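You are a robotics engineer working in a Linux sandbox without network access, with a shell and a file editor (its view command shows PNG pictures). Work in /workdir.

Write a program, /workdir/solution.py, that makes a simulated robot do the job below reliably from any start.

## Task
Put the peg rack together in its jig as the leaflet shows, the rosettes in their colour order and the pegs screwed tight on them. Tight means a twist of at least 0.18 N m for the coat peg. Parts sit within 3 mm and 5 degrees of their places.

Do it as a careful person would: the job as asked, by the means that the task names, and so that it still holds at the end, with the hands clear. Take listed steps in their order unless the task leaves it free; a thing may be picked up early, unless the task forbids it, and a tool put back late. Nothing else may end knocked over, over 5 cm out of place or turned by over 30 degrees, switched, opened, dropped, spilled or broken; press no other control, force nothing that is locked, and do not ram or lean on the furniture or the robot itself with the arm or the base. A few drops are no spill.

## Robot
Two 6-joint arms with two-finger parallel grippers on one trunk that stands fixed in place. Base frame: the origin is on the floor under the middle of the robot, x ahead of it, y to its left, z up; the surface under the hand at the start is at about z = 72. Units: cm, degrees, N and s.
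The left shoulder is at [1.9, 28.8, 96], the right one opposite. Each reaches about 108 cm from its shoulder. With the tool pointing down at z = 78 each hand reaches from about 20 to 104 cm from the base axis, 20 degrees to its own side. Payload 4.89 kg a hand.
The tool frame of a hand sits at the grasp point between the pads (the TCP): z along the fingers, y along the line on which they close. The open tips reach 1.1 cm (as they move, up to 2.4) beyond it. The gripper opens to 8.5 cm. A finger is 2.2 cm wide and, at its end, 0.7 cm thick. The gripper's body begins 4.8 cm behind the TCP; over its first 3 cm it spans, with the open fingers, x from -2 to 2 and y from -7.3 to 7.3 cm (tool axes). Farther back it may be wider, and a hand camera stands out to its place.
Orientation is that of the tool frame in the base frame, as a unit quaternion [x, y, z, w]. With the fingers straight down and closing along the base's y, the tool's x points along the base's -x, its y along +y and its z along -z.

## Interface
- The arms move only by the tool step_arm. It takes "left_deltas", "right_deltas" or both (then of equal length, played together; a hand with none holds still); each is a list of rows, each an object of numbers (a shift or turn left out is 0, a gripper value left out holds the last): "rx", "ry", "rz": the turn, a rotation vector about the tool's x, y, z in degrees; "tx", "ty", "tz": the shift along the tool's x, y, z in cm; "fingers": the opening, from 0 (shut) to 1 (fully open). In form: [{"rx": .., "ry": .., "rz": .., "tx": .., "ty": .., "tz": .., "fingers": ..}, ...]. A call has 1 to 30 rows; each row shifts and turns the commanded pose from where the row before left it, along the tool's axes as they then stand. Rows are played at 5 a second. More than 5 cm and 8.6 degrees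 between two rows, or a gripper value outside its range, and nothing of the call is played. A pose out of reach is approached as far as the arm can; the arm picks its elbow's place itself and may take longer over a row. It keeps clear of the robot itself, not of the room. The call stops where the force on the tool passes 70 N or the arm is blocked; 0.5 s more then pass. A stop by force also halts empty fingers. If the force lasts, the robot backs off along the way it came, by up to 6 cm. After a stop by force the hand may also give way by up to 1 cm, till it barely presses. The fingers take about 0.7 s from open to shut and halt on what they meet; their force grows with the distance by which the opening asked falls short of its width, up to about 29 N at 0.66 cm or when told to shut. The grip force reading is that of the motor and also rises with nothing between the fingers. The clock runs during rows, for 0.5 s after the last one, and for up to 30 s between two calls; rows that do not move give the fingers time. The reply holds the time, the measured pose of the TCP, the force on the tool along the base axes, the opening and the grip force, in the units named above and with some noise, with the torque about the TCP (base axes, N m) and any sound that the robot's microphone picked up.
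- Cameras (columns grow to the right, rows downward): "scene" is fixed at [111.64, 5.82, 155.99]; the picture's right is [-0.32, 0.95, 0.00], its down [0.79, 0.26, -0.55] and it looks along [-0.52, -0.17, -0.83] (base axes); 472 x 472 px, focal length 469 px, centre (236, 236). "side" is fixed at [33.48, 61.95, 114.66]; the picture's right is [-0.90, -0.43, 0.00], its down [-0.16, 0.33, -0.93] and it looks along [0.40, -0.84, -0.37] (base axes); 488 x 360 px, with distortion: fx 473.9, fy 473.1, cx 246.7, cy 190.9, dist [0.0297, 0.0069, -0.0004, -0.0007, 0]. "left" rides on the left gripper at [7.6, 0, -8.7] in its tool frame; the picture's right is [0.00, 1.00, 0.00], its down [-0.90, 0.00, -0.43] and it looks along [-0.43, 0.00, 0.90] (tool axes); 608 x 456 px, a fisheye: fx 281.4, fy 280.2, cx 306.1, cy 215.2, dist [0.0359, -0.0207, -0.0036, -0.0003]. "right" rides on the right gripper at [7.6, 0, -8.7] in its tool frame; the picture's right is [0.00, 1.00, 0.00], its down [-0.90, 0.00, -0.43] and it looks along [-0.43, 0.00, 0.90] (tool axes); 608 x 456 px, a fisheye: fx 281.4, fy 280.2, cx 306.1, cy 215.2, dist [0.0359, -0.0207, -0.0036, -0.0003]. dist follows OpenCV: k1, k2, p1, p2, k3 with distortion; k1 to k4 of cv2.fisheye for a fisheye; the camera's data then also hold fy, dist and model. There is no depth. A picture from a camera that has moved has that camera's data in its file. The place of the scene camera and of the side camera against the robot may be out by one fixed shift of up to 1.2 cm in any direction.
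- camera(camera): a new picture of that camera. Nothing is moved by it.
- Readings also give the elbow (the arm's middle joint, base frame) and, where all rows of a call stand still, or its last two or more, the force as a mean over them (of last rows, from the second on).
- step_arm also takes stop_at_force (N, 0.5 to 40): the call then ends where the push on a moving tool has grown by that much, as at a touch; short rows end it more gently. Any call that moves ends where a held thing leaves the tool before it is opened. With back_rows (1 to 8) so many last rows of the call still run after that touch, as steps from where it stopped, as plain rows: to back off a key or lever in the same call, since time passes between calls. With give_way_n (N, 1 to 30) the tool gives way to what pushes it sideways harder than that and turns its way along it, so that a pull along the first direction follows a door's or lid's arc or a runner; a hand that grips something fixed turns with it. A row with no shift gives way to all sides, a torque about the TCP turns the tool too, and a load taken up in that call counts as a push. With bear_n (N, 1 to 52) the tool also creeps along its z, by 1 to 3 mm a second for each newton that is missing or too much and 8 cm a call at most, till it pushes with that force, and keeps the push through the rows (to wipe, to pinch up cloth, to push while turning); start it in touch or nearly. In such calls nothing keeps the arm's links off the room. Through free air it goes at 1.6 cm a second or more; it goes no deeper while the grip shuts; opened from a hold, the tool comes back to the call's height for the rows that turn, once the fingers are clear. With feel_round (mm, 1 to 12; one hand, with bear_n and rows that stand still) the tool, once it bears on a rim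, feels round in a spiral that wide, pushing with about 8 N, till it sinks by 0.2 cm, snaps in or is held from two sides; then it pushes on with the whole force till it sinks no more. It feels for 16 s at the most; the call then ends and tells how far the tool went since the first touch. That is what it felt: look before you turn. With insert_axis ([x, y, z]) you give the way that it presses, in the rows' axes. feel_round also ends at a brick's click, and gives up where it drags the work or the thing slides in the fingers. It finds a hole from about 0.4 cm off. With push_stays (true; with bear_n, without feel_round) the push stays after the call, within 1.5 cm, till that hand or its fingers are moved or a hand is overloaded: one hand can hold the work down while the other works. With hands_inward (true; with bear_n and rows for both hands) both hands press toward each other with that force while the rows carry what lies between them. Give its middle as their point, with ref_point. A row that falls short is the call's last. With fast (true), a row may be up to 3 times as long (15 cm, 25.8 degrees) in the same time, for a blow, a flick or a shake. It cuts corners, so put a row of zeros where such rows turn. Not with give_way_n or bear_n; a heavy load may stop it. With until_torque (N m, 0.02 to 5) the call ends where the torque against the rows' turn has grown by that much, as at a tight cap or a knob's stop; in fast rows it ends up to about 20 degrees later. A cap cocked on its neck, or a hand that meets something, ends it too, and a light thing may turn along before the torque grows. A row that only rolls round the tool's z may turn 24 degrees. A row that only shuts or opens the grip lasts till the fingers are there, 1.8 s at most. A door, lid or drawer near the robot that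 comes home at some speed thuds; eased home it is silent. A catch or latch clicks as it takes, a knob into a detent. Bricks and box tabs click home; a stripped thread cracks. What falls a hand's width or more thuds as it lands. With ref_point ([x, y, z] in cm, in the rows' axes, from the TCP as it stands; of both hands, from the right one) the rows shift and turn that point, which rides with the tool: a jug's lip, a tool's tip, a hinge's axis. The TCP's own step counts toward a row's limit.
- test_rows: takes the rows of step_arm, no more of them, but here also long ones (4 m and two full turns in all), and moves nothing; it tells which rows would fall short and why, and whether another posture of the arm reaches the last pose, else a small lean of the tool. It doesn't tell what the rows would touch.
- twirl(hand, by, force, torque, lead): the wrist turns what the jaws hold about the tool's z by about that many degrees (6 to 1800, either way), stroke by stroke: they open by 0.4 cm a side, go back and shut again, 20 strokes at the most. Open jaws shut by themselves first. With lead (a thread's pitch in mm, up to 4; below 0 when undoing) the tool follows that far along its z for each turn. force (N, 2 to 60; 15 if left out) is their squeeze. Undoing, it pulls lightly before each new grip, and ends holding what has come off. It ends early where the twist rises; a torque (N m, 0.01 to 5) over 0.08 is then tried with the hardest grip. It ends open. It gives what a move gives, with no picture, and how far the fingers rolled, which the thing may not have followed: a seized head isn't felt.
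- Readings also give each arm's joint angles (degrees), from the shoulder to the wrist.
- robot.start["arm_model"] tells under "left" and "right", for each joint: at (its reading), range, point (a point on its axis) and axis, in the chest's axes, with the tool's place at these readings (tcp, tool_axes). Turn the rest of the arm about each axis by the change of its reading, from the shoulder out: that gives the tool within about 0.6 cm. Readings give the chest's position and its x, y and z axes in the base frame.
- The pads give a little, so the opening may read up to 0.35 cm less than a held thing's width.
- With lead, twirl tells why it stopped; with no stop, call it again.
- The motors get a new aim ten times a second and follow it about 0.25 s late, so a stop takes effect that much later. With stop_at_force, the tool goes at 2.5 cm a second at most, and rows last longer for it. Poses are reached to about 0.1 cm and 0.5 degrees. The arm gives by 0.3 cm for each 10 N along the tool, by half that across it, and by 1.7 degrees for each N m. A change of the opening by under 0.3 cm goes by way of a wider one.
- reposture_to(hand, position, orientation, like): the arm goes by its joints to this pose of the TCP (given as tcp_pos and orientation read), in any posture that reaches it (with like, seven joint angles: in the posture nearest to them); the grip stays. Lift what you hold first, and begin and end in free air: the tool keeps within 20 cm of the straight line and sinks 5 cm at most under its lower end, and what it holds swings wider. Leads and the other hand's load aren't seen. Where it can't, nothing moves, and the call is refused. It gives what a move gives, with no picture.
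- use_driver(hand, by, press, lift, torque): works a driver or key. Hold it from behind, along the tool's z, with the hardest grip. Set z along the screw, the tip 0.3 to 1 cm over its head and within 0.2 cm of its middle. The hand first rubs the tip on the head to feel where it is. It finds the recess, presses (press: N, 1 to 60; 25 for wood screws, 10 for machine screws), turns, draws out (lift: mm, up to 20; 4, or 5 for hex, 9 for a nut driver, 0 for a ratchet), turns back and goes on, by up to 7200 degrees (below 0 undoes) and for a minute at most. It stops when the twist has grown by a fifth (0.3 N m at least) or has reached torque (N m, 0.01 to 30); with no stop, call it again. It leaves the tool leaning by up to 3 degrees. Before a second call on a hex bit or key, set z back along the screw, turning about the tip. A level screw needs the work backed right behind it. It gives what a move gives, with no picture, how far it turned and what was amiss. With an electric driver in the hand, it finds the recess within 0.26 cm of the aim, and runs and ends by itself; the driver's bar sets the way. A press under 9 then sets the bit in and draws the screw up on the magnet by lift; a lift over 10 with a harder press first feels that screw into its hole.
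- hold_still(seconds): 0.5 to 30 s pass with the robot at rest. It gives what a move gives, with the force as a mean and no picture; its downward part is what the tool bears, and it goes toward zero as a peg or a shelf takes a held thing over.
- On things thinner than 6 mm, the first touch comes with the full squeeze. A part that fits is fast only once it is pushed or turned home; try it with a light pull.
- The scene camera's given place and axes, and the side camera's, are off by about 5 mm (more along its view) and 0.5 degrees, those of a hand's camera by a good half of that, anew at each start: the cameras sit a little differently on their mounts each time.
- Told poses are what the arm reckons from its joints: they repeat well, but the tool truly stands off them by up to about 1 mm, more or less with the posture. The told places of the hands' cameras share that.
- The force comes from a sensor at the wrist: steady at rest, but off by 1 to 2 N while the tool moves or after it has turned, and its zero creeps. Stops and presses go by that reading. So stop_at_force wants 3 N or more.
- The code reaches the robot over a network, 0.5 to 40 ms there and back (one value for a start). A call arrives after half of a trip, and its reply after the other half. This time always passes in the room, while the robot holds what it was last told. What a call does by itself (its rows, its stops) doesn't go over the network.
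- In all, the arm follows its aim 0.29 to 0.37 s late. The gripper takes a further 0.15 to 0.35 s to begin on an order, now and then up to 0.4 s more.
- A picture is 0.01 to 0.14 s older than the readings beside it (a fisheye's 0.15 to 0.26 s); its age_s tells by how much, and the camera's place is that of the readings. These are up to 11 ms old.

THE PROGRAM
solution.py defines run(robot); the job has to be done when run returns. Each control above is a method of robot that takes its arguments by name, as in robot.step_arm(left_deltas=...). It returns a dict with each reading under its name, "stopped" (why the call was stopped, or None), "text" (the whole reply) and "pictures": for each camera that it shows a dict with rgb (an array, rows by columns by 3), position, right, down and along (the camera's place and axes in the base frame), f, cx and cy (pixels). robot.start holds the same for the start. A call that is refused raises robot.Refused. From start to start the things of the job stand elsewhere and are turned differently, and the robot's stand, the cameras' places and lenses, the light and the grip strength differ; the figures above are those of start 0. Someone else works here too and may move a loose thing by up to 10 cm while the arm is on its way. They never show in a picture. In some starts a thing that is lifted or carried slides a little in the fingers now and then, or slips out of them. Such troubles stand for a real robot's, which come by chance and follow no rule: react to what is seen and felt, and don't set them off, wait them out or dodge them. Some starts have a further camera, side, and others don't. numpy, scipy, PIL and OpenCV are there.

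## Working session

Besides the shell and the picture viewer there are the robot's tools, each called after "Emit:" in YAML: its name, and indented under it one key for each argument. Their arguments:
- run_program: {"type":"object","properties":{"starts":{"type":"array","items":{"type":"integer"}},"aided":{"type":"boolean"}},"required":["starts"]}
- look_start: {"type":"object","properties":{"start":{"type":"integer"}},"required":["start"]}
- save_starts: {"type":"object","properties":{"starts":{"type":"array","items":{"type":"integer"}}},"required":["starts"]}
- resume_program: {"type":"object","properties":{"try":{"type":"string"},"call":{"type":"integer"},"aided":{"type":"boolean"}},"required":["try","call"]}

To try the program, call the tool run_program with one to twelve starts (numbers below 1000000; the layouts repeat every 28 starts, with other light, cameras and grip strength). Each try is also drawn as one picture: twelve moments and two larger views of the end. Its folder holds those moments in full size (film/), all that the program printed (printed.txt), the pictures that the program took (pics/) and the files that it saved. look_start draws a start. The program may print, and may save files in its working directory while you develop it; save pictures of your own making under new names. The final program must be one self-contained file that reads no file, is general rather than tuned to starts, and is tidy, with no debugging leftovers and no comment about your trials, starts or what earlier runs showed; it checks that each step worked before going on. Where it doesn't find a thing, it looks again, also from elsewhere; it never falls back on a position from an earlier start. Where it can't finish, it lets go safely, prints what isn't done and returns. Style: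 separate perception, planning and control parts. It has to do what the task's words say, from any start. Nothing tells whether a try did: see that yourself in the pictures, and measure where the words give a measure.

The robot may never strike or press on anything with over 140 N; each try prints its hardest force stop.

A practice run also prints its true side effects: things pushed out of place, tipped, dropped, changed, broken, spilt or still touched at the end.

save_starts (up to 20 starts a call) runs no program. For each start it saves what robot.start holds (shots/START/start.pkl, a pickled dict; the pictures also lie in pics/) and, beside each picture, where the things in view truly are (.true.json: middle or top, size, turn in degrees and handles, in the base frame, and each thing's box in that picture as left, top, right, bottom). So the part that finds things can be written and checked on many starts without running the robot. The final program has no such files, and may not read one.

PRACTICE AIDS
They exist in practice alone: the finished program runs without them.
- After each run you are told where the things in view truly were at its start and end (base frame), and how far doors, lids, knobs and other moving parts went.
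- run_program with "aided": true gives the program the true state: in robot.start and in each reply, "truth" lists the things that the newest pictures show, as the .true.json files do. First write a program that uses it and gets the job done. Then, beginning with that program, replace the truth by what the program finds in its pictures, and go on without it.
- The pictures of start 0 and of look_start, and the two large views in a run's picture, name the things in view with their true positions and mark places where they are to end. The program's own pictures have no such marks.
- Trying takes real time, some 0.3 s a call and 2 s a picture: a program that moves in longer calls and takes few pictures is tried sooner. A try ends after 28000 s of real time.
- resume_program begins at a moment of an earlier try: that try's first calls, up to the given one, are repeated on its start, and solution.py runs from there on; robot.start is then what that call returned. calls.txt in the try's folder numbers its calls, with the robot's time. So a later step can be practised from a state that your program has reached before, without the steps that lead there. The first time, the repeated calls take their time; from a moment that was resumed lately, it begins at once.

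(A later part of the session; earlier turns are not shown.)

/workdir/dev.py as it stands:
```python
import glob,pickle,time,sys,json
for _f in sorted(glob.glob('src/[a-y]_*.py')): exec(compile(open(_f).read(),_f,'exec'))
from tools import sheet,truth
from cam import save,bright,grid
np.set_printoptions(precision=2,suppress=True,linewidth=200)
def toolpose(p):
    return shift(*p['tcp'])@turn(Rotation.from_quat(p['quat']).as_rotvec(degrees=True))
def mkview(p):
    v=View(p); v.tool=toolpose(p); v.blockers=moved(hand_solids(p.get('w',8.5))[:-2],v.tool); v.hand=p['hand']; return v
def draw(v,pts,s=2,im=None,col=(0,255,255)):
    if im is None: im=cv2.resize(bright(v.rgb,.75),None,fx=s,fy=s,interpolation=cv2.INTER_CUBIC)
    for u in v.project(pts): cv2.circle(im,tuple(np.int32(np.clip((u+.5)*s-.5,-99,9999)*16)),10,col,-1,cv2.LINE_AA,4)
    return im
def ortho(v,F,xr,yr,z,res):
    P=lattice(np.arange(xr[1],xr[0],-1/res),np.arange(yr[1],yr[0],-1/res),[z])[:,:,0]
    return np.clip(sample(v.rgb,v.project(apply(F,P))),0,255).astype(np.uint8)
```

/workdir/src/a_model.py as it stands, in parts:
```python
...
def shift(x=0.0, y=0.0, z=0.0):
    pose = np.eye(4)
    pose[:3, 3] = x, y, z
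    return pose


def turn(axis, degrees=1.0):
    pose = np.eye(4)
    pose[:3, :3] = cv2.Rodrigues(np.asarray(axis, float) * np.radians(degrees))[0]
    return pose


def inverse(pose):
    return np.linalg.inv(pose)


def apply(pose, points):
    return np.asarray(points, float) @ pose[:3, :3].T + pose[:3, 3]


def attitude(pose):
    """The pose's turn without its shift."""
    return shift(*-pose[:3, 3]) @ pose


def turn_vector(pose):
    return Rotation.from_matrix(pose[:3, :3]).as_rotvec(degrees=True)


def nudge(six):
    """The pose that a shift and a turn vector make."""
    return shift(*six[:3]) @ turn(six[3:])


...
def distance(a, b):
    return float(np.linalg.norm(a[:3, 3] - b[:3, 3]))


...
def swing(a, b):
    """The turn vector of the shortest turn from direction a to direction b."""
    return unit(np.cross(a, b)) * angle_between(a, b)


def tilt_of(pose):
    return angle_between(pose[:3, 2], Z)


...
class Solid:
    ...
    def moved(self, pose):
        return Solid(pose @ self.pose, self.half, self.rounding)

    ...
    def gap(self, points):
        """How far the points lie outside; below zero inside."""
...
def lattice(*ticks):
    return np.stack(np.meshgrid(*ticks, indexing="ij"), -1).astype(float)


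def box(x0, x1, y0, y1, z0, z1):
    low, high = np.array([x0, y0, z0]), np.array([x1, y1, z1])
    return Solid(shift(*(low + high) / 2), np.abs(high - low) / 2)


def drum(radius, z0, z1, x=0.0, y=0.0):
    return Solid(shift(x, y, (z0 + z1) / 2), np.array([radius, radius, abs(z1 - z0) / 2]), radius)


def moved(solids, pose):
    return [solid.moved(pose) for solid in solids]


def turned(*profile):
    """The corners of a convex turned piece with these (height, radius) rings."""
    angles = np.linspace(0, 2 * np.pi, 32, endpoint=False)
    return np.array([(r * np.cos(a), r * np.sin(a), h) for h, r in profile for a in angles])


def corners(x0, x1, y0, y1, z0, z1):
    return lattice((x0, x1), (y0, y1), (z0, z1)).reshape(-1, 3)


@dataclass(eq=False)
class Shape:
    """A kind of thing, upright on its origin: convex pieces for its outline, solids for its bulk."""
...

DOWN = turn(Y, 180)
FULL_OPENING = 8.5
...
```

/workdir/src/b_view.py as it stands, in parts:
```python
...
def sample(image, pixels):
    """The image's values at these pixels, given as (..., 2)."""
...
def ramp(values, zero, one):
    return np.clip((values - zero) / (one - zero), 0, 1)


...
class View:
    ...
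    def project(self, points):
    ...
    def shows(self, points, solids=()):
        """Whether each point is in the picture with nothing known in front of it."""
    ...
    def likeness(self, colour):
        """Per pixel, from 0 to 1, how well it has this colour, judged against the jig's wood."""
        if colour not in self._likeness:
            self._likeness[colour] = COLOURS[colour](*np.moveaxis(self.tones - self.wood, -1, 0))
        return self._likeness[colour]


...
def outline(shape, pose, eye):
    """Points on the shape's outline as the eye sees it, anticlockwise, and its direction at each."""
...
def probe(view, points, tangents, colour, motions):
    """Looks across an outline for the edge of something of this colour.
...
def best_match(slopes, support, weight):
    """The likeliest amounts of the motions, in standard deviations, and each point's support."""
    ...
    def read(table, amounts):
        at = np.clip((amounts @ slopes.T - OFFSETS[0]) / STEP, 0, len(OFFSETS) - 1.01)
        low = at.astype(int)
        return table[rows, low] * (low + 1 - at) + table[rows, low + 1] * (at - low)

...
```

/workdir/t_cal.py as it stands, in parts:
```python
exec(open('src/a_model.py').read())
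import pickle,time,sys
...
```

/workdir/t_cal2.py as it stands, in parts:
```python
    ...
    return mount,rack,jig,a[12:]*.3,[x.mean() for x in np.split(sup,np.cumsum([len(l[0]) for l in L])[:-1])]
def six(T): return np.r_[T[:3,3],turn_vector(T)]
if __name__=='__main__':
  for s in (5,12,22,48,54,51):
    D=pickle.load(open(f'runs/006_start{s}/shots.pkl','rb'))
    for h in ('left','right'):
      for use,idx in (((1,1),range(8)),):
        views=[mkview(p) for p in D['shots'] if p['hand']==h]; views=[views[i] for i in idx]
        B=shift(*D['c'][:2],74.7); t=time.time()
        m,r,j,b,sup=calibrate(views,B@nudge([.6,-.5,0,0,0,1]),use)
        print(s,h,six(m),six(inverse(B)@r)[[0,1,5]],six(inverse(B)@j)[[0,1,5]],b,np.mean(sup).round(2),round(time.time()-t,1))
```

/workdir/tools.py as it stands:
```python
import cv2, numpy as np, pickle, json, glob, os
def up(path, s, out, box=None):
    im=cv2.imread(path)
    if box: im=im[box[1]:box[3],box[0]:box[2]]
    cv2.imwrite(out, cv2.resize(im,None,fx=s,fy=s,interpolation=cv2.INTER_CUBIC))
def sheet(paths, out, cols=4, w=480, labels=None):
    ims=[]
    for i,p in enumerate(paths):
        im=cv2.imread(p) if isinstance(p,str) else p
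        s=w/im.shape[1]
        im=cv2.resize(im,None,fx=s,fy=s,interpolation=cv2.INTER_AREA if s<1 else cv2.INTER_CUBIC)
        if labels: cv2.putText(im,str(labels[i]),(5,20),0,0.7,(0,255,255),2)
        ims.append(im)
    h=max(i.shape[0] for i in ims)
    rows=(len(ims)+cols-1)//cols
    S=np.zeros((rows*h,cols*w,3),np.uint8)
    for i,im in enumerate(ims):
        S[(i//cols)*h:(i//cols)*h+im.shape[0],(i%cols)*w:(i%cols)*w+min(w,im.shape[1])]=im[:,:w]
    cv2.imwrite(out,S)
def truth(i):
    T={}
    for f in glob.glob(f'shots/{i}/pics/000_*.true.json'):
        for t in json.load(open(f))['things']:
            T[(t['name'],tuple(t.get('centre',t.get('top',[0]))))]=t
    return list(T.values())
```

View /workdir/tmp/a.png

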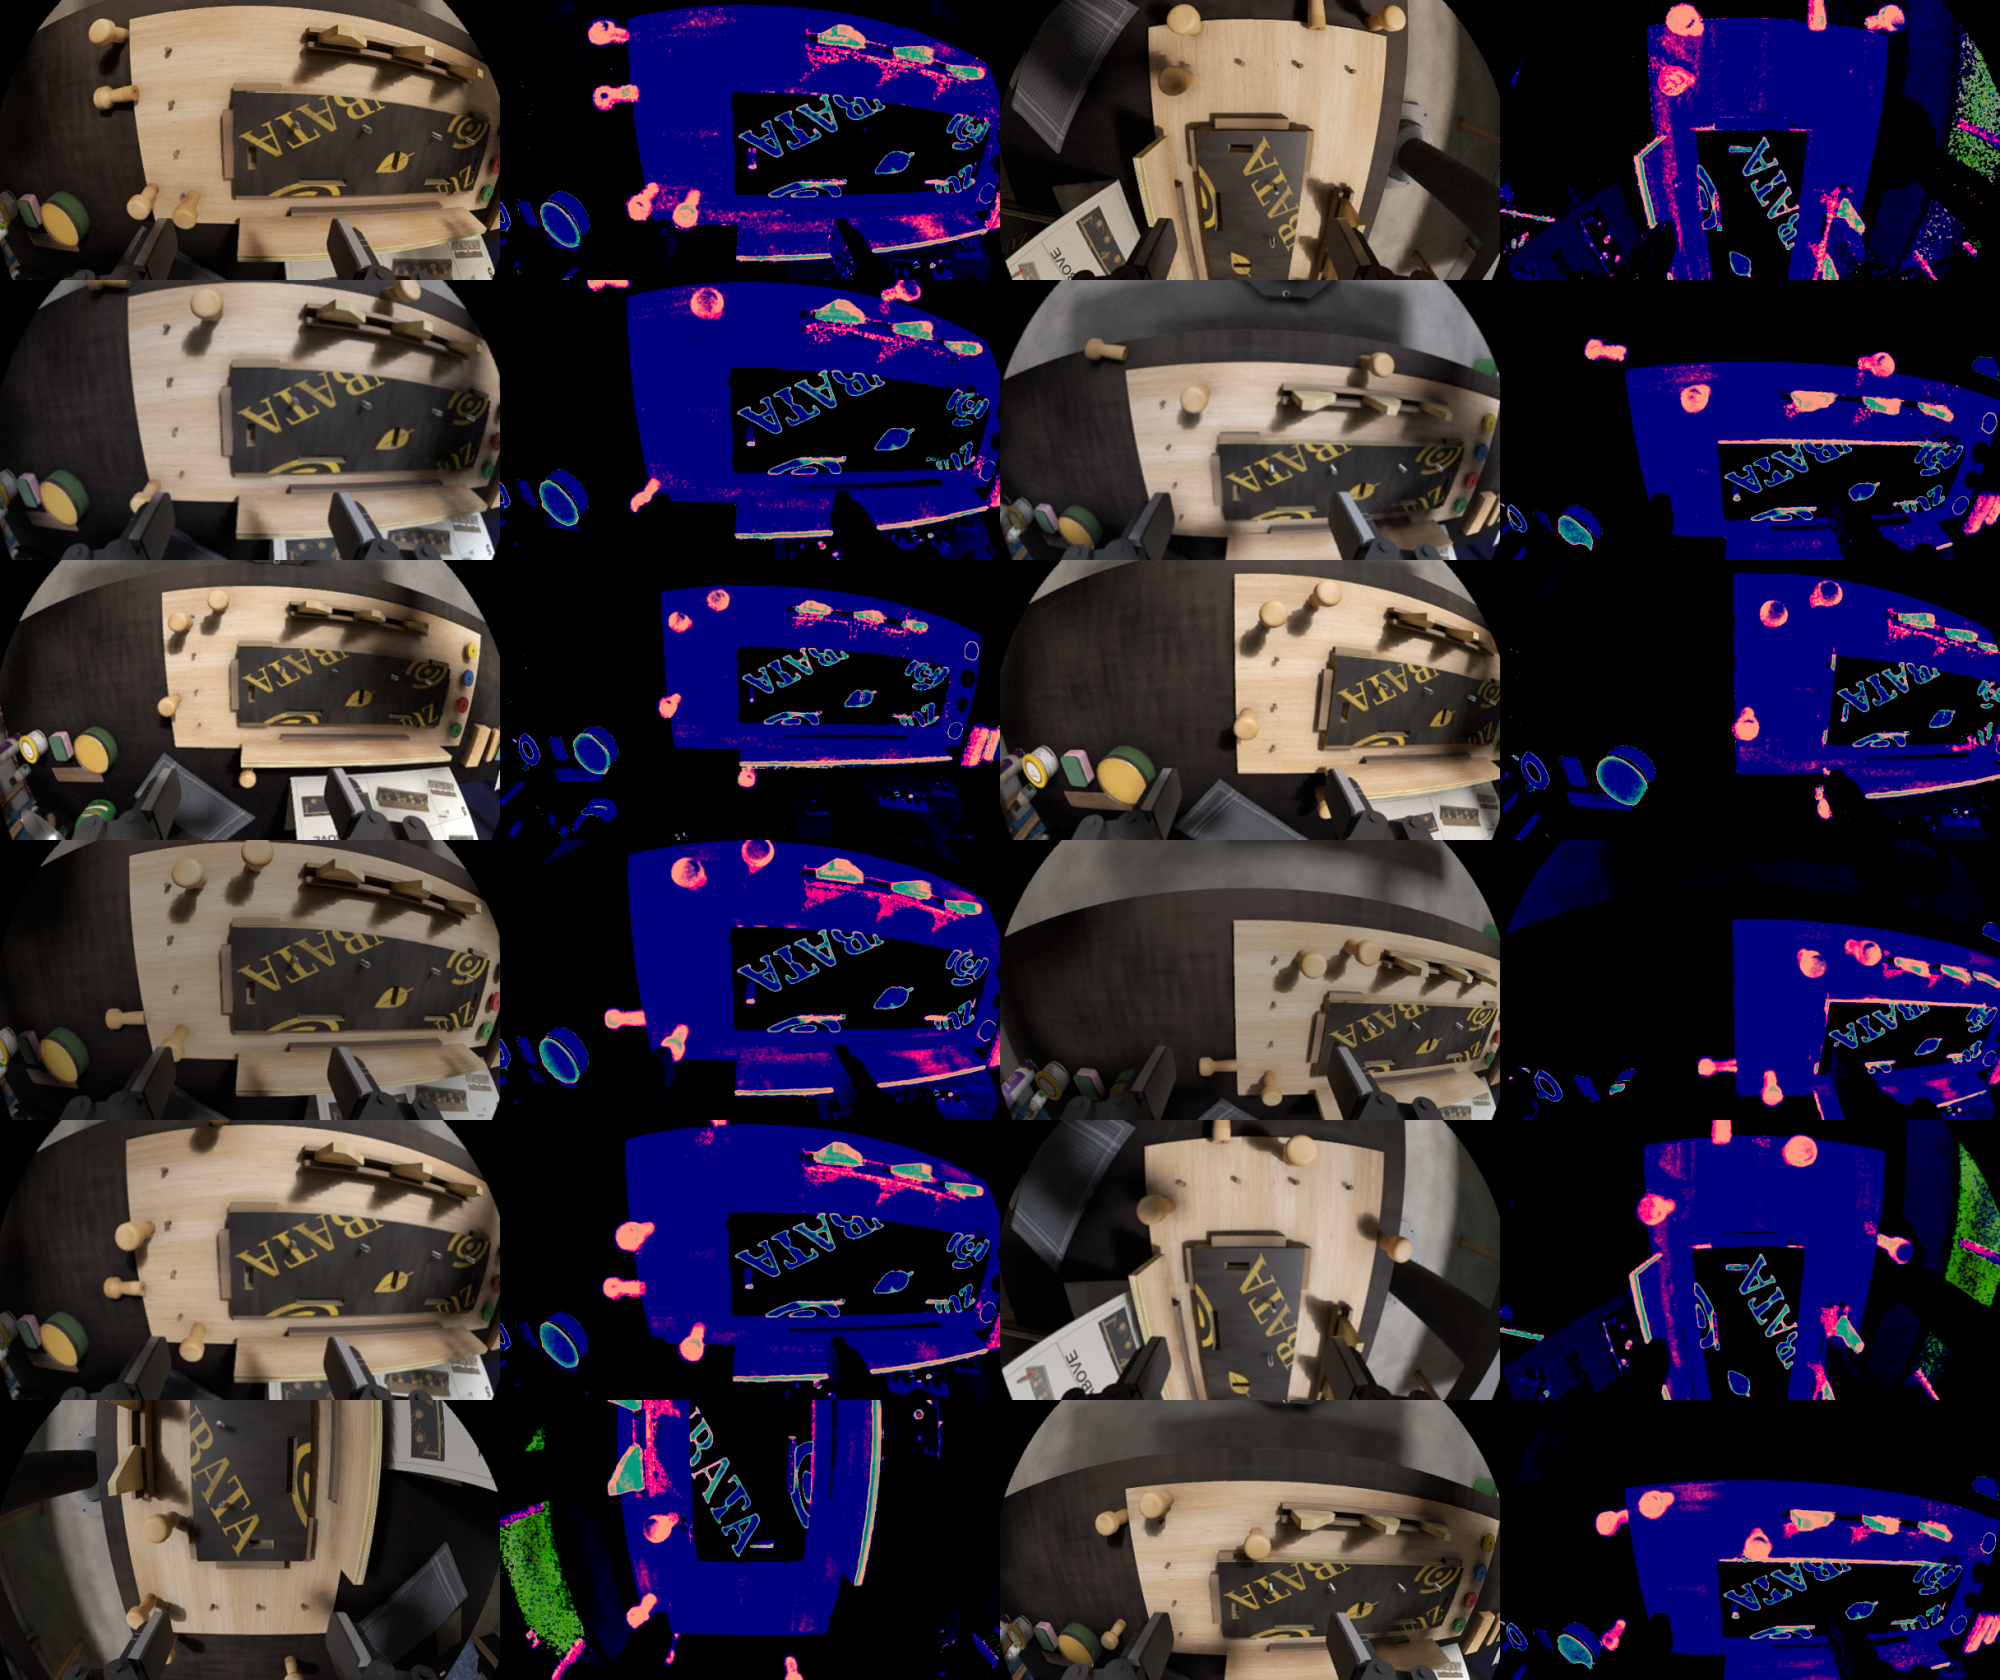

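```bash
cd /workdir && python3 - <<'EOF'
s=open('src/a_model.py').read()
a=s.index('@dataclass(eq=False)\nclass Shape'); b=s.index('DOWN = turn')
s=s[:a]+'''def attitudes(axis, tilts, yaw_step):
    return [turn(Z, yaw) @ turn(axis, tilt) for tilt in tilts for yaw in range(0, 360, yaw_step)]


@dataclass(eq=False)
class Shape:
    """A kind of thing, standing upright on its origin."""
    name: str
    pieces: list  # convex sets of corners, which make its outline
    solids: list  # its bulk
    core: list = ()  # balls (x, y, z, radius) inside it
    attitudes: list = ()  # the ways in which it may be found standing or lying
    width: float = 0.0  # between the fingers
    round: bool = False

    @cached_property
    def height(self):
        return max(piece[:, 2].max() for piece in self.pieces)

    @cached_property
    def skin(self):
        return np.concatenate([solid.skin(0.8) for solid in self.solids])

    def middle(self, pose):
        return apply(pose, (0, 0, self.height / 2))


PLY, TAB = 0.45, 1.4  # half the thickness of the plywood, and the depth of its tabs
SHELF_BOXES = [(-PLY, PLY, -19.5, 19.5, TAB, 8.4), (-PLY, PLY, 6.4, 12.4, 0, TAB),
               (-PLY, PLY, -12.4, -6.4, 0, TAB)]
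BRACKET_TAB = (-1.3, 1.3, -PLY, PLY, 0, TAB)
BRACKET_FACE = ((-2.4, TAB), (2.4, TAB), (2.4, 7.2), (1.1, 7.2), (-2.4, 3.0))
SHEET = (0, 0.3, -21, 21, 0, 29.7)

ROSETTE = Shape(
    "rosette", [turned((0, 1.8), (0.8, 1.8))], [drum(1.8, 0, 0.8)],
    core=[(*point, 0.4) for point in turned((0.4, 1.25))[::4]],
    attitudes=[shift()] + attitudes(X, (20, 45, 80), 30), width=3.6, round=True)
PEG = Shape(
    "peg", [turned((0, 0.95), (1.0, 0.95), (3.4, 0.75)),
            turned((3.4, 0.75), (4.1, 1.4), (5.2, 1.4), (5.6, 1.1))],
    [drum(0.95, 0, 3.7), drum(1.4, 3.7, 5.6)],
    core=[(0, 0, z, 0.85) for z in (0.85, 1.5, 2.2, 2.9, 3.6, 4.75)]
    + [(*point, 0.6) for point in turned((4.6, 0.8))[::4]],
    attitudes=[shift(), turn(X, 180)] + attitudes(X, (65, 83, 97, 115), 20), width=2.8, round=True)
BRACKET = Shape(
    "bracket", [corners(*BRACKET_TAB),
                np.array([(x, y, z) for x, z in BRACKET_FACE for y in (-PLY, PLY)])],
    [box(*BRACKET_TAB), box(-2.4, 2.4, -PLY, PLY, TAB, 3.8), box(-1.4, 2.4, -PLY, PLY, 3.8, 5.5),
     box(0.1, 2.4, -PLY, PLY, 5.5, 7.2)],
    core=[(x, 0, z, PLY) for z, xs in ((PLY, (-0.8, 0.8)), (2.4, (-1.9, -0.6, 0.7, 1.9)),
                                       (3.5, (-1.3, 0.3, 1.9)), (4.6, (-0.4, 0.8, 1.9)),
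                                       (5.7, (0.6, 1.9)), (6.7, (1.7,))) for x in xs],
    attitudes=attitudes(X, (0, 60, 90, -60, -90), 15), width=2 * PLY)
SHELF = Shape("shelf", [corners(*b) for b in SHELF_BOXES], [box(*b) for b in SHELF_BOXES],
              width=2 * PLY)
LEAFLET = Shape("leaflet", [corners(*SHEET)], [box(*SHEET), box(0, 5, -21, 21, 2, 22)])

# The rack's frame lies in the middle of the back's upper face: x toward the shelf, z up.
TABLE_GUESS = 72.0
TABLE_Z, PLATE_Z = -2.7, -1.8
BACK = (-6.0, 6.0, -20.0, 20.0)
PLATE = (-15.5, 11.5, -32.0, 32.0)
STUD_X, STUD_YS, STUD_TOP = -2.8, (13.5, 5.5, -5.5, -13.5), 1.8
BRACKET_X, BRACKET_YS = 1.25, (18.0, 0.0, -18.0)
SHELF_X = 4.2
BRACKET_GROOVE_X, SHELF_GROOVE_X = -12.0, 9.8
STAND_XS = (-11, -5, 1, 7)
JIG = ([box(-60, 60, -90, 90, TABLE_Z - 4, TABLE_Z), box(*PLATE, TABLE_Z, PLATE_Z),
        box(*BACK, PLATE_Z, 0), box(-3.8, 3.8, -21.3, 21.3, PLATE_Z, -0.6)]
       + [box(-7.3, 7.3, 14 * side, 20 * side, PLATE_Z, -0.6) for side in (1, -1)]
       + [box(x + 0.5 * side, x + 1.1 * side, -13, 13, PLATE_Z, -0.1)
          for x in (BRACKET_GROOVE_X, SHELF_GROOVE_X) for side in (1, -1)]
       + [drum(1.3, PLATE_Z, PLATE_Z + 1, x, 27) for x in STAND_XS])
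PINS = ([drum(0.3, 0, STUD_TOP, STUD_X, y) for y in STUD_YS]
        + [drum(0.25, PLATE_Z, PLATE_Z + 1.1, x, -27) for x in STAND_XS])

'''+s[b:]
open('src/a_model.py','w').write(s)
open('src/c_find.py','w').write('''

def fit_outline(shape, colour, pose, views, solids, spread, frame=None):
    """Moves the shape onto its edges; returns its pose and how well the pictures support it.

    `spread` holds the likely shifts and turns along the axes of `frame`, which by default are
    the base's axes through the shape's middle. The support is None where too little is in view.
    """
    frame = shift(*shape.middle(pose)) if frame is None else frame
    freedoms = np.diag(spread)[np.nonzero(spread)]
    for steps in (freedoms, freedoms / 3):
        motions = [frame @ nudge(step / 100) @ inverse(frame) for step in steps]
        probes = []
        for view in views:
            points, tangents = outline(shape, pose, view.pose[:3, 3])
            seen = view.shows(points, solids)
            if seen.sum() >= 25:
                probes.append(probe(view, points[seen], tangents[seen], colour, motions))
        if not probes:
            return pose, None
        slopes, support = map(np.vstack, zip(*probes))
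        amounts, found = best_match(100 * slopes, support, 1.0)
        pose = frame @ nudge(amounts @ steps) @ inverse(frame) @ pose
    return pose, float(found.mean())


# ======================================================================================
# Perception: the jig, the parts and the leaflet
# ======================================================================================

CLEARLY_SEEN = 0.3  # the least support at which a part counts as found


@dataclass(eq=False)
class Part:
    shape: Shape
    colour: str
    pose: np.ndarray = None  # None while its place is unknown
    fitted: bool = False

    def __str__(self):
        return f"{self.colour} rosette" if self.shape is ROSETTE else self.shape.name

    @property
    def middle(self):
        return self.shape.middle(self.pose)


@dataclass
class Bench:
    """What is known about the things on the table."""
    rack: np.ndarray
    parts: list = field(default_factory=list)

    def solids(self, but=()):
        others = [part for part in self.parts if part.pose is not None and part not in but]
        return moved(JIG + PINS, self.rack) + [s for p in others for s in moved(p.shape.solids, p.pose)]

    def ground(self, points):
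        """The height of the table, jig or back under each point."""
        flat = apply(inverse(self.rack), points)[..., :2]
        height = np.full(flat.shape[:-1], TABLE_Z)
        for solid in JIG:
            over = (np.abs(flat - solid.pose[:2, 3]) < solid.half[:2]).all(-1)
            height = np.where(over, np.maximum(height, solid.pose[2, 3] + solid.half[2]), height)
        return height + self.rack[2, 3]

    def wood_tone(self, view):
        """How the jig's plate looks where it is well lit, or None if too little of it shows."""
        spots = apply(self.rack, lattice(np.arange(-14.5, 11), np.arange(-31, 32), [PLATE_Z]))
        spots = spots[view.shows(spots, self.solids())]
        if len(spots) < 30:
            return None
        tones = sample(view.tones, view.project(spots))
        return np.median(tones[tones[:, 0] >= np.median(tones[:, 0])], 0)


def find_jig(views):
    """The rack's rough pose: a bright plate with the dark back on it, on a dark table."""
    def covered(rectangle, cells, margin=0.0):
        low, high = np.reshape(rectangle, (2, 2)).T
        return ((cells[..., :2] > low - margin) & (cells[..., :2] < high + margin)).all(-1)

    cells = lattice(np.arange(-18.25, 10, 0.5), np.arange(-36.25, 36.5, 0.5), [0])[:, :, 0]
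    pattern = np.float32(covered(PLATE, cells) & ~covered(BACK, cells))
    area = lattice(np.arange(-60, 60, 0.5), np.arange(-80, 80, 0.5), [PLATE_Z / 2])[:, :, 0]
    matches = []
    for yaw in range(-60, 61, 3):
        frame = shift(70, 0, TABLE_GUESS - TABLE_Z) @ turn(Z, yaw)
        points = apply(frame, area)
        seen = np.array([view.shows(points) for view in views])
        light = np.array([sample(view.rgb[..., 0] - view.rgb[..., 2] / 2, view.project(points))
                          for view in views])
        plan = np.float32(np.sqrt(np.abs((light * seen).sum(0) / (seen.sum(0) + 0.01))))
        _, score, _, (column, row) = cv2.minMaxLoc(
            cv2.matchTemplate(plan, pattern, cv2.TM_CCOEFF_NORMED))
        matches.append((score, frame @ shift(*(area[row, column] - cells[0, 0])[:2])))
    score, rack = max(matches, key=lambda match: match[0])
    note("jig", score, rack[:3, 3], turn_vector(rack))
    return rack if score > 0.55 else None


def fit_jig(views, bench, camera_spread, rack_spread):
    """Fits the edges of the back and the plate in one camera's views, which it corrects.

    Returns the correction of the camera on its mount, the rack's pose, and the edges' support.
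    """
    mount, solids = shift(), bench.solids()
    faces = [[bench.rack, BACK, 0.0, "dark"], [bench.rack, PLATE, PLATE_Z, "wood"]]
    play = (0.08, 0.08, 0, 0, 0, 0.15)  # of the back in the jig
    for scale in (1.0, 0.4, 0.25):
        spread = scale * np.array([camera_spread, rack_spread, play])
        steps = np.diag(spread.ravel())[spread.ravel() > 0].reshape(-1, 3, 6)
        probes = []
        for view, (loose, (pose, rectangle, z, colour)) in itertools.product(views, enumerate(faces)):
            points, tangents = rim(rectangle, z, 0.8)
            points, tangents = apply(pose, points), tangents @ pose[:3, :3].T
            seen = view.shows(points, solids) & (np.linalg.norm(points - view.pose[:3, 3], axis=1) < 45)
            if seen.any():
                motions = [view.pose @ inverse(view.pose @ nudge(camera)) @ pose
                           @ nudge(rack + loose * slack) @ inverse(pose)
                           for camera, rack, slack in steps / 100]
                slopes, support = probe(view, points[seen], tangents[seen], colour, motions)
                glare = np.tile(0.3 * np.eye(2)[loose], (len(slopes), 1))  # bright sides look wider
                probes.append((np.hstack([100 * slopes, glare]), support))
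        if not probes:
            return mount, bench.rack, 0.0
        amounts, found = best_match(*map(np.vstack, zip(*probes)), 1.0)
        camera, rack, slack = np.tensordot(amounts[:-2], steps, 1)
        mount = mount @ nudge(camera)
        for view in views:
            view.pose = view.pose @ nudge(camera)
        for loose, face in enumerate(faces):
            face[0] = face[0] @ nudge(rack + loose * slack)
    return mount, faces[0][0], float(found.mean())


CELL = 0.5
ROOM = lattice(np.arange(-23, 31, CELL), np.arange(-56, 48, CELL), np.arange(TABLE_Z + 0.3, 8, CELL))


def coloured_cells(colour, views, bench):
    """Per cell of the room over the table, how well the views agree that it has this colour."""
    points = apply(bench.rack, ROOM.reshape(-1, 3)).astype(np.float32)
    like = np.array([sample(view.likeness(colour), view.project(points)) for view in views])
    likely = np.flatnonzero(like.sum(0) > 1.2)
    solids = bench.solids()
    seen = np.array([view.shows(points[likely], solids) for view in views])
    hits = (seen * like[:, likely]).sum(0)
    cells = np.zeros(len(points), np.float32)
    cells[likely] = ramp(hits, 1.0, 1.6) * hits / (3 * seen.sum(0) - 2 * hits + 0.3)
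    return cells.reshape(ROOM.shape[:3])


def likely_poses(shape, cells, bench):
    """Resting poses in which the shape fills coloured cells and little else, the best first."""
    def filling(points):
        index = np.rint((apply(inverse(bench.rack), points) - ROOM[0, 0, 0]) / CELL).astype(int)
        return cells[tuple(np.moveaxis(np.clip(index, 0, np.array(cells.shape) - 1), -1, 0))].mean(1)

    spots = apply(bench.rack, ROOM[:, :, 0][cv2.dilate(cells.max(2), None) > 0.4]) * (1, 1, 0)
    centres, radii = np.array(shape.core)[:, :3], np.array(shape.core)[:, 3]
    guesses = []
    for rank, posture in enumerate(shape.attitudes if len(spots) else ()):
        pose = attitude(bench.rack) @ posture @ shift(*-centres.mean(0))
        inner = apply(pose, centres)
        outer = np.concatenate([inner + (radii[:, None] + 1.0) * way for way in (X, Y, -X, -Y)])
        outer = outer[np.min([s.moved(pose).gap(outer) for s in shape.solids], 0) > 0.6][::2]
        rest = spots + Z * (bench.ground(spots[:, None] + inner) + radii - inner[:, 2]).max(1)[:, None]
        merit = filling(rest[:, None] + inner) - 0.7 * filling(rest[:, None] + outer)
        merit += 0.1 * (tilt_of(posture) < 1)
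        guesses += [(merit[i], rank, shift(*rest[i]) @ pose) for i in np.flatnonzero(merit > 0.25)]
    kept = []
    for _, rank, pose in sorted(guesses, key=lambda guess: -guess[0])[:3000]:
        near = [r for r, p in kept if np.linalg.norm(shape.middle(p) - shape.middle(pose)) < 2.5]
        if len(near) < 3 and rank not in near and len(kept) < 30:
            kept.append((rank, pose))
    return [pose for _, pose in kept]


def upright(pose):
    return shift(*pose[:3, 3]) @ turn(swing(pose[:3, 2], Z)) @ attitude(pose)


def refit(part, pose, views, bench, doubt=0.35):
    """Fits a resting part near this pose. One that stands can only slide on what it stands on."""
    spin = 0 if part.shape.round else 0.5 if part.shape is SHELF else 3
    standing = (doubt, doubt, 0, 0, 0, spin)
    spread = standing if tilt_of(pose) < 0.01 else (doubt, doubt, 0.1, 3, 3, 8)
    return fit_outline(part.shape, part.colour, pose, views, bench.solids(but=[part]), spread)


def settle(part, guess, views, bench):
    """Fits a part freely near a guess, and stands it upright on the ground if it nearly is."""
    shape = part.shape
    views = sorted(views, key=lambda view: distance(view.pose, guess))[:6]
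    pose, support = fit_outline(shape, part.colour, guess, views, bench.solids(but=[part]),
                                (0.35, 0.35, 0.3, 7, 7, 7))
    if shape is ROSETTE and tilt_of(pose) > 90:
        pose = pose @ shift(z=shape.height) @ turn(X, 180)
    height = pose[2, 3] - bench.ground(pose[:3, 3])
    if tilt_of(pose) < 7 and abs(height) < 0.4:
        return refit(part, shift(z=-height) @ upright(pose), views, bench, 0.2)
    return pose, support


def find_parts(missing, views, bench):
    """Gives the missing parts, all of one kind, the poses at which the views show such parts."""
    kind = missing[0]
    guesses = likely_poses(kind.shape, coloured_cells(kind.colour, views, bench), bench)
    fits = [settle(kind, guess, views, bench) for guess in guesses]
    waiting = list(missing)
    for pose, support in sorted(fits, key=lambda fit: -(fit[1] or 0)):
        core = apply(pose, np.array(kind.shape.core)[:, :3])
        free = min(solid.gap(core).min() for solid in bench.solids()) > 0
        note("find", kind, support, free, apply(inverse(bench.rack), kind.shape.middle(pose)), tilt_of(pose), quiet=not free)
        if waiting and free and (support or 0) > CLEARLY_SEEN:
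            waiting.pop().pose = pose
''')
s=open('dev.py').read()
s+='''
def six(T): return np.r_[T[:3,3],turn_vector(T)]
def note(*a,quiet=False):
    if not quiet: print(*[round(x,2) if isinstance(x,float) else x for x in a])
def tparts(T):
    out=[]
    for t in T:
        c=np.array(t.get('centre',[0,0,0]),float);n=t['name']
        if n=='coat peg':
            if t['tilt']<5: out.append(Part(PEG,'peg',shift(*c)@shift(z=-2.8)))
            else: out.append(Part(PEG,'peg',shift(*c)@turn(X,t['tilt'])@shift(z=-2.8)))
        elif 'rosette' in n: out.append(Part(ROSETTE,n.split()[0],shift(*c)@shift(z=-.4)))
        elif 'bracket' in n: out.append(Part(BRACKET,'ply',shift(*c)@turn(Z,-90)@shift(z=-3.6)))
        elif n=='rack shelf': out.append(Part(SHELF,'wood',shift(*c)@shift(z=-4.2)))
    return out
def load(s,idx=(0,2,3,5,6,7)):
    D=pickle.load(open(f'runs/006_start{s}/shots.pkl','rb')); B=shift(*D['c'][:2],74.7)
    V=[mkview(p) for i,p in enumerate(D['shots']) if i//2 in idx]
    b=Bench(B@nudge([.6,-.5,0,0,0,1]))
    for v in V: v.wood=b.wood_tone(v)
    R=[]
    for h in ('left','right'):
        m,r,sup=fit_jig([v for v in V if v.hand==h],b,(.35,.35,.35,.5,.5,.5),(.8,.8,0,0,0,1.2)); R.append(six(inverse(B)@r))
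        print(s,h,six(m),R[-1],round(sup,2))
    b.rack=B@nudge(np.mean(R,0))
    return b,V,tparts(truth(s%28))
'''
open('dev.py','w').write(s)
EOF
cat > t_f.py <<'EOF'
exec(open('dev.py').read())
for s in (5,12,22,48,54,51):
    b,V,T=load(s)
    sh=Part(SHELF,'wood'); sh.pose,sup=refit(sh,b.rack@shift(9.8,0,-1.8),V,b); b.parts.append(sh); print('shelf',sup,six(inverse(b.rack)@sh.pose))
    for shape,col,n in ((BRACKET,'ply',3),(PEG,'peg',4),(ROSETTE,'yellow',1),(ROSETTE,'blue',1),(ROSETTE,'red',1),(ROSETTE,'green',1)):
        t=time.time(); P=[Part(shape,col) for _ in range(n)]; b.parts+=P; find_parts(P,V,b)
        print('  ==',round(time.time()-t,1),[None if p.pose is None else min((p.middle-q.middle for q in T if q.shape is shape),key=np.linalg.norm) for p in P])
EOF
python3 t_f.py 2>&1 | cut -c1-200
```

```text
5 left [ 0.39 -0.05 -0.14 -0.34 -0.3  -0.08] [ 0.06 -0.03  0.    0.    0.    0.06] 0.59
5 right [-0.01 -0.28  0.01 -0.03  0.22 -0.23] [0.08 0.06 0.   0.   0.   0.02] 0.54
shelf 0.5060428035042333 [ 9.85 -0.01 -1.8   0.    0.    0.09]
find bracket 0.42 True [-12.03   8.95   1.8 ] 0.0
find bracket 0.4 True [-11.99  -8.97   1.8 ] 0.0
find bracket 0.39 True [-12.06   0.02   1.8 ] 0.0
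find bracket 0.24 True [12.82 47.46 -0.18] 77.92
find bracket 0.21 True [-14.55 -34.02   0.5 ] 7.14
find bracket 0.19 True [ 8.12 48.28 -0.23] 67.7
find bracket 0.18 True [ 8.63 47.26  0.1 ] 68.06
find bracket 0.18 True [-14.34 -34.16   0.48] 7.46
find bracket 0.17 True [ 8.78 47.54 -0.46] 61.6
find bracket 0.17 True [13.67 47.73 -0.09] 64.87
find bracket 0.13 True [ 8.21 46.42  1.1 ] 8.44
find bracket 0.13 True [ -7.24 -33.49   0.52] 9.09
find bracket 0.06 True [ 7.34 45.82  0.76] 10.03
  == 6.9 [array([0.01, 0.03, 0.  ]), array([0.09, 0.03, 0.  ]), array([ 0.03, -0.04,  0.  ])]
find peg 0.59 True [ -6.57 -33.95  -1.15] 96.69
find peg 0.54 True [-13.85 -33.22   0.1 ] 0.0
find peg 0.52 True [  6.05 -31.13   1.  ] 0.0
find peg 0.43 True [  7.08 -25.53   1.  ] 0.0
find peg 0.18 True [ 7.8  48.34 -1.29] 55.22
find peg 0.16 True [ 6.92 40.38 -0.36] 118.63
find peg 0.14 True [14.04 46.8  -0.86] 96.15
find peg 0.14 True [ 7.1  40.31 -1.2 ] 95.19
find peg 0.12 True [14.61 42.53 -1.33] 71.88
find peg 0.12 True [ 6.9  46.33 -0.49] 3.03
find peg 0.12 True [ 8.01 42.62 -1.22] 67.65
find peg 0.1 True [17.47 40.03 -1.55] 80.4
find peg 0.1 True [ 7.24 44.04 -0.76] 104.53
find peg 0.09 True [17.4  40.17 -0.83] 95.08
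find peg 0.09 True [14.78 38.76 -0.92] 97.97
find peg 0.08 True [14.8  38.71 -1.45] 80.62
find peg 0.08 True [ 8.18 38.69 -0.6 ] 60.03
find peg 0.07 True [ 7.09 37.69 -0.63] 120.16
  == 7.2 [array([0.07, 0.09, 0.  ]), array([0.04, 0.08, 0.  ]), array([0.04, 0.08, 0.  ]), array([0.02, 0.06, 0.05])]
find yellow rosette 0.67 True [-11.02  26.96  -0.4 ] 0.0
find yellow rosette 0.22 True [ 16.04 -50.53  -1.19] 85.73
find yellow rosette 0.2 True [ 16.01 -50.38  -0.96] 89.9
find yellow rosette 0.2 True [ 12.39 -55.78  -0.99] 46.24
find yellow rosette 0.19 True [ 12.07 -54.08  -1.04] 38.67
find yellow rosette 0.15 True [ 12.82 -54.87  -1.67] 27.44
find yellow rosette 0.14 True [ 15.95 -52.51  -1.34] 32.42
find yellow rosette 0.13 True [-4.73 16.42  0.4 ] 0.0
find yellow rosette 0.12 True [ 15.61 -51.81  -1.37] 41.8
find yellow rosette 0.12 True [ 11.02 -53.93  -1.38] 42.33
find yellow rosette 0.11 True [ 16.14 -53.68  -2.3 ] 0.0
find yellow rosette 0.09 True [ 15.09 -53.06  -1.53] 49.34
find yellow rosette 0.09 True [ 14.1  -54.87  -1.89] 26.37
find yellow rosette 0.09 True [ 12.69 -53.1   -1.7 ] 10.96
find yellow rosette 0.09 True [ 12.09 -48.75  -1.44] 36.04
find yellow rosette 0.09 True [ 11.19 -48.94  -1.28] 42.04
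find yellow rosette 0.05 True [ 11.35 -51.48  -1.5 ] 44.18
find yellow rosette 0.05 True [ 12.7  -50.24  -1.56] 38.47
  == 3.7 [array([ 0.03, -0.03,  0.  ])]
find blue rosette 0.75 True [-5.05 26.96 -0.4 ] 0.0
  == 0.8 [array([ 0.  , -0.03,  0.  ])]
find red rosette 0.72 True [ 0.96 26.96 -0.4 ] 0.0
  == 1.0 [array([ 0.01, -0.03,  0.  ])]
find green rosette 0.72 True [ 6.98 26.96 -0.4 ] 0.0
find green rosette 0.54 True [ 29.83 -56.02  -1.16] 35.18
find green rosette 0.43 True [ 26.72 -54.45  -1.17] 40.68
find green rosette 0.42 True [ 27.08 -55.54  -1.46] 44.35
find green rosette 0.41 True [ 26.75 -53.5   -1.16] 33.76
find green rosette 0.39 True [ 26.89 -52.53  -1.07] 50.68
find green rosette 0.36 True [ 28.95 -53.06  -1.69] 20.22
find green rosette 0.33 True [ 27.15 -51.98  -0.93] 50.34
find green rosette 0.31 True [ 28.93 -53.22  -1.54] 18.56
find green rosette 0.26 True [  8.52 -46.99  -0.96] 68.05
find green rosette 0.19 True [ 28.57 -56.07  -1.79] 21.97
find green rosette 0.18 True [ 10.05 -47.91  -2.31] 9.38
find green rosette 0.15 True [ 13.82 -46.15  -1.  ] 75.95
find green rosette 0.14 True [ 28.66 -51.77  -1.46] 53.91
find green rosette 0.1 True [ 30.98 -53.57  -1.5 ] 26.73
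find green rosette 0.07 True [ 26.75 -54.3   -2.21] 15.2
find green rosette 0.03 True [ 28.63 -49.39  -1.04] 78.82
find green rosette 0.03 True [ 27.54 -48.6   -0.99] 81.22
find green rosette 0.02 True [ 28.73 -49.7   -1.07] 80.7
find green rosette 0.02 True [ 7.09 29.17  0.43] 18.8
  == 2.8 [array([ 0.03, -0.02,  0.  ])]
12 left [-0.07 -0.1  -0.03  0.17  0.03 -0.17] [ 0.02 -0.    0.    0.    0.    0.07] 0.59
12 right [ 0.06  0.12  0.27  0.11  0.2  -0.03] [ 0.06 -0.03  0.    0.    0.    0.02] 0.58
shelf 0.5076210655580673 [ 9.83 -0.04 -1.8   0.    0.    0.06]
find bracket 0.45 True [-12.04   9.04   1.8 ] 0.0
find bracket 0.43 True [-12.04  -0.05   1.8 ] 0.0
find bracket 0.4 True [-11.99  -9.02   1.8 ] 0.0
find bracket 0.26 True [12.72 47.43 -0.11] 78.53
find bracket 0.25 True [  9.68 -32.27   1.26] 8.99
find bracket 0.25 True [  9.68 -32.26   1.21] 8.52
find bracket 0.2 True [ 8.35 46.94  1.22] 15.56
find bracket 0.19 True [13.61 47.73 -0.03] 63.37
find bracket 0.19 True [12.92 47.96 -0.48] 70.86
find bracket 0.16 True [ 9.35 47.98 -0.63] 65.68
find bracket 0.16 True [ 8.18 46.77  0.9 ] 0.0
find bracket 0.14 True [11.72 46.96  1.  ] 7.15
find bracket 0.13 True [13.85 46.24  0.86] 17.23
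find bracket 0.13 True [ 7.95 47.04  0.76] 7.89
find bracket 0.13 True [  9.92 -31.27   1.8 ] 0.0
  == 6.8 [array([ 0.05, -0.04,  0.  ]), array([-0.  , -0.08,  0.  ]), array([-0.01,  0.01,  0.  ])]
find peg 0.6 True [-18.57 -34.52  -1.54] 80.59
find peg 0.57 True [  8.84 -31.29   1.  ] 0.0
find peg 0.44 True [-16.44  -1.77   0.1 ] 0.0
find peg 0.41 True [-12.17 -21.78   1.  ] 0.0
find peg 0.21 True [ 8.83 47.45 -0.63] 104.77
find peg 0.19 True [ 8.79 47.06 -0.65] 61.17
find peg 0.17 True [16.7  40.83 -1.74] 69.25
find peg 0.15 True [17.05 40.01 -1.54] 71.89
find peg 0.15 True [13.89 46.87 -0.87] 97.05
find peg 0.13 True [14.82 40.1  -1.39] 80.51
find peg 0.11 True [16.04 47.02 -0.84] 93.64
find peg 0.11 True [14.84 38.84 -1.05] 95.66
find peg 0.09 True [17.42 40.08 -1.04] 94.21
find peg 0.09 True [ 7.22 46.08  0.1 ] 0.0
find peg 0.09 True [ 8.13 40.17 -1.49] 65.59
find peg 0.09 True [ 7.83 40.06 -1.34] 74.49
find peg 0.07 True [14.62 40.82 -1.32] 68.46
  == 6.4 [array([-0.01, -0.  ,  0.  ]), array([-0.  ,  0.01,  0.  ]), array([-0.,  0.,  0.]), array([ 0.1 ,  0.05, -0.04])]
find yellow rosette 0.66 True [-11.01  27.03  -0.4 ] 0.0
find yellow rosette 0.2 True [ 16.77 -52.51  -1.15] 51.56
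find yellow rosette 0.19 True [ 15.87 -50.36  -1.11] 80.08
find yellow rosette 0.19 True [ 5.12 12.75  0.4 ] 0.0
find yellow rosette 0.17 True [ 12.79 -55.28  -2.05] 15.03
find yellow rosette 0.16 True [ 15.28 -50.04  -0.93] 44.5
find yellow rosette 0.16 True [ 15.61 -50.41  -1.41] 46.99
find yellow rosette 0.15 True [ 12.78 -55.68  -1.61] 23.32
find yellow rosette 0.12 True [ 10.95 -54.09  -1.53] 34.39
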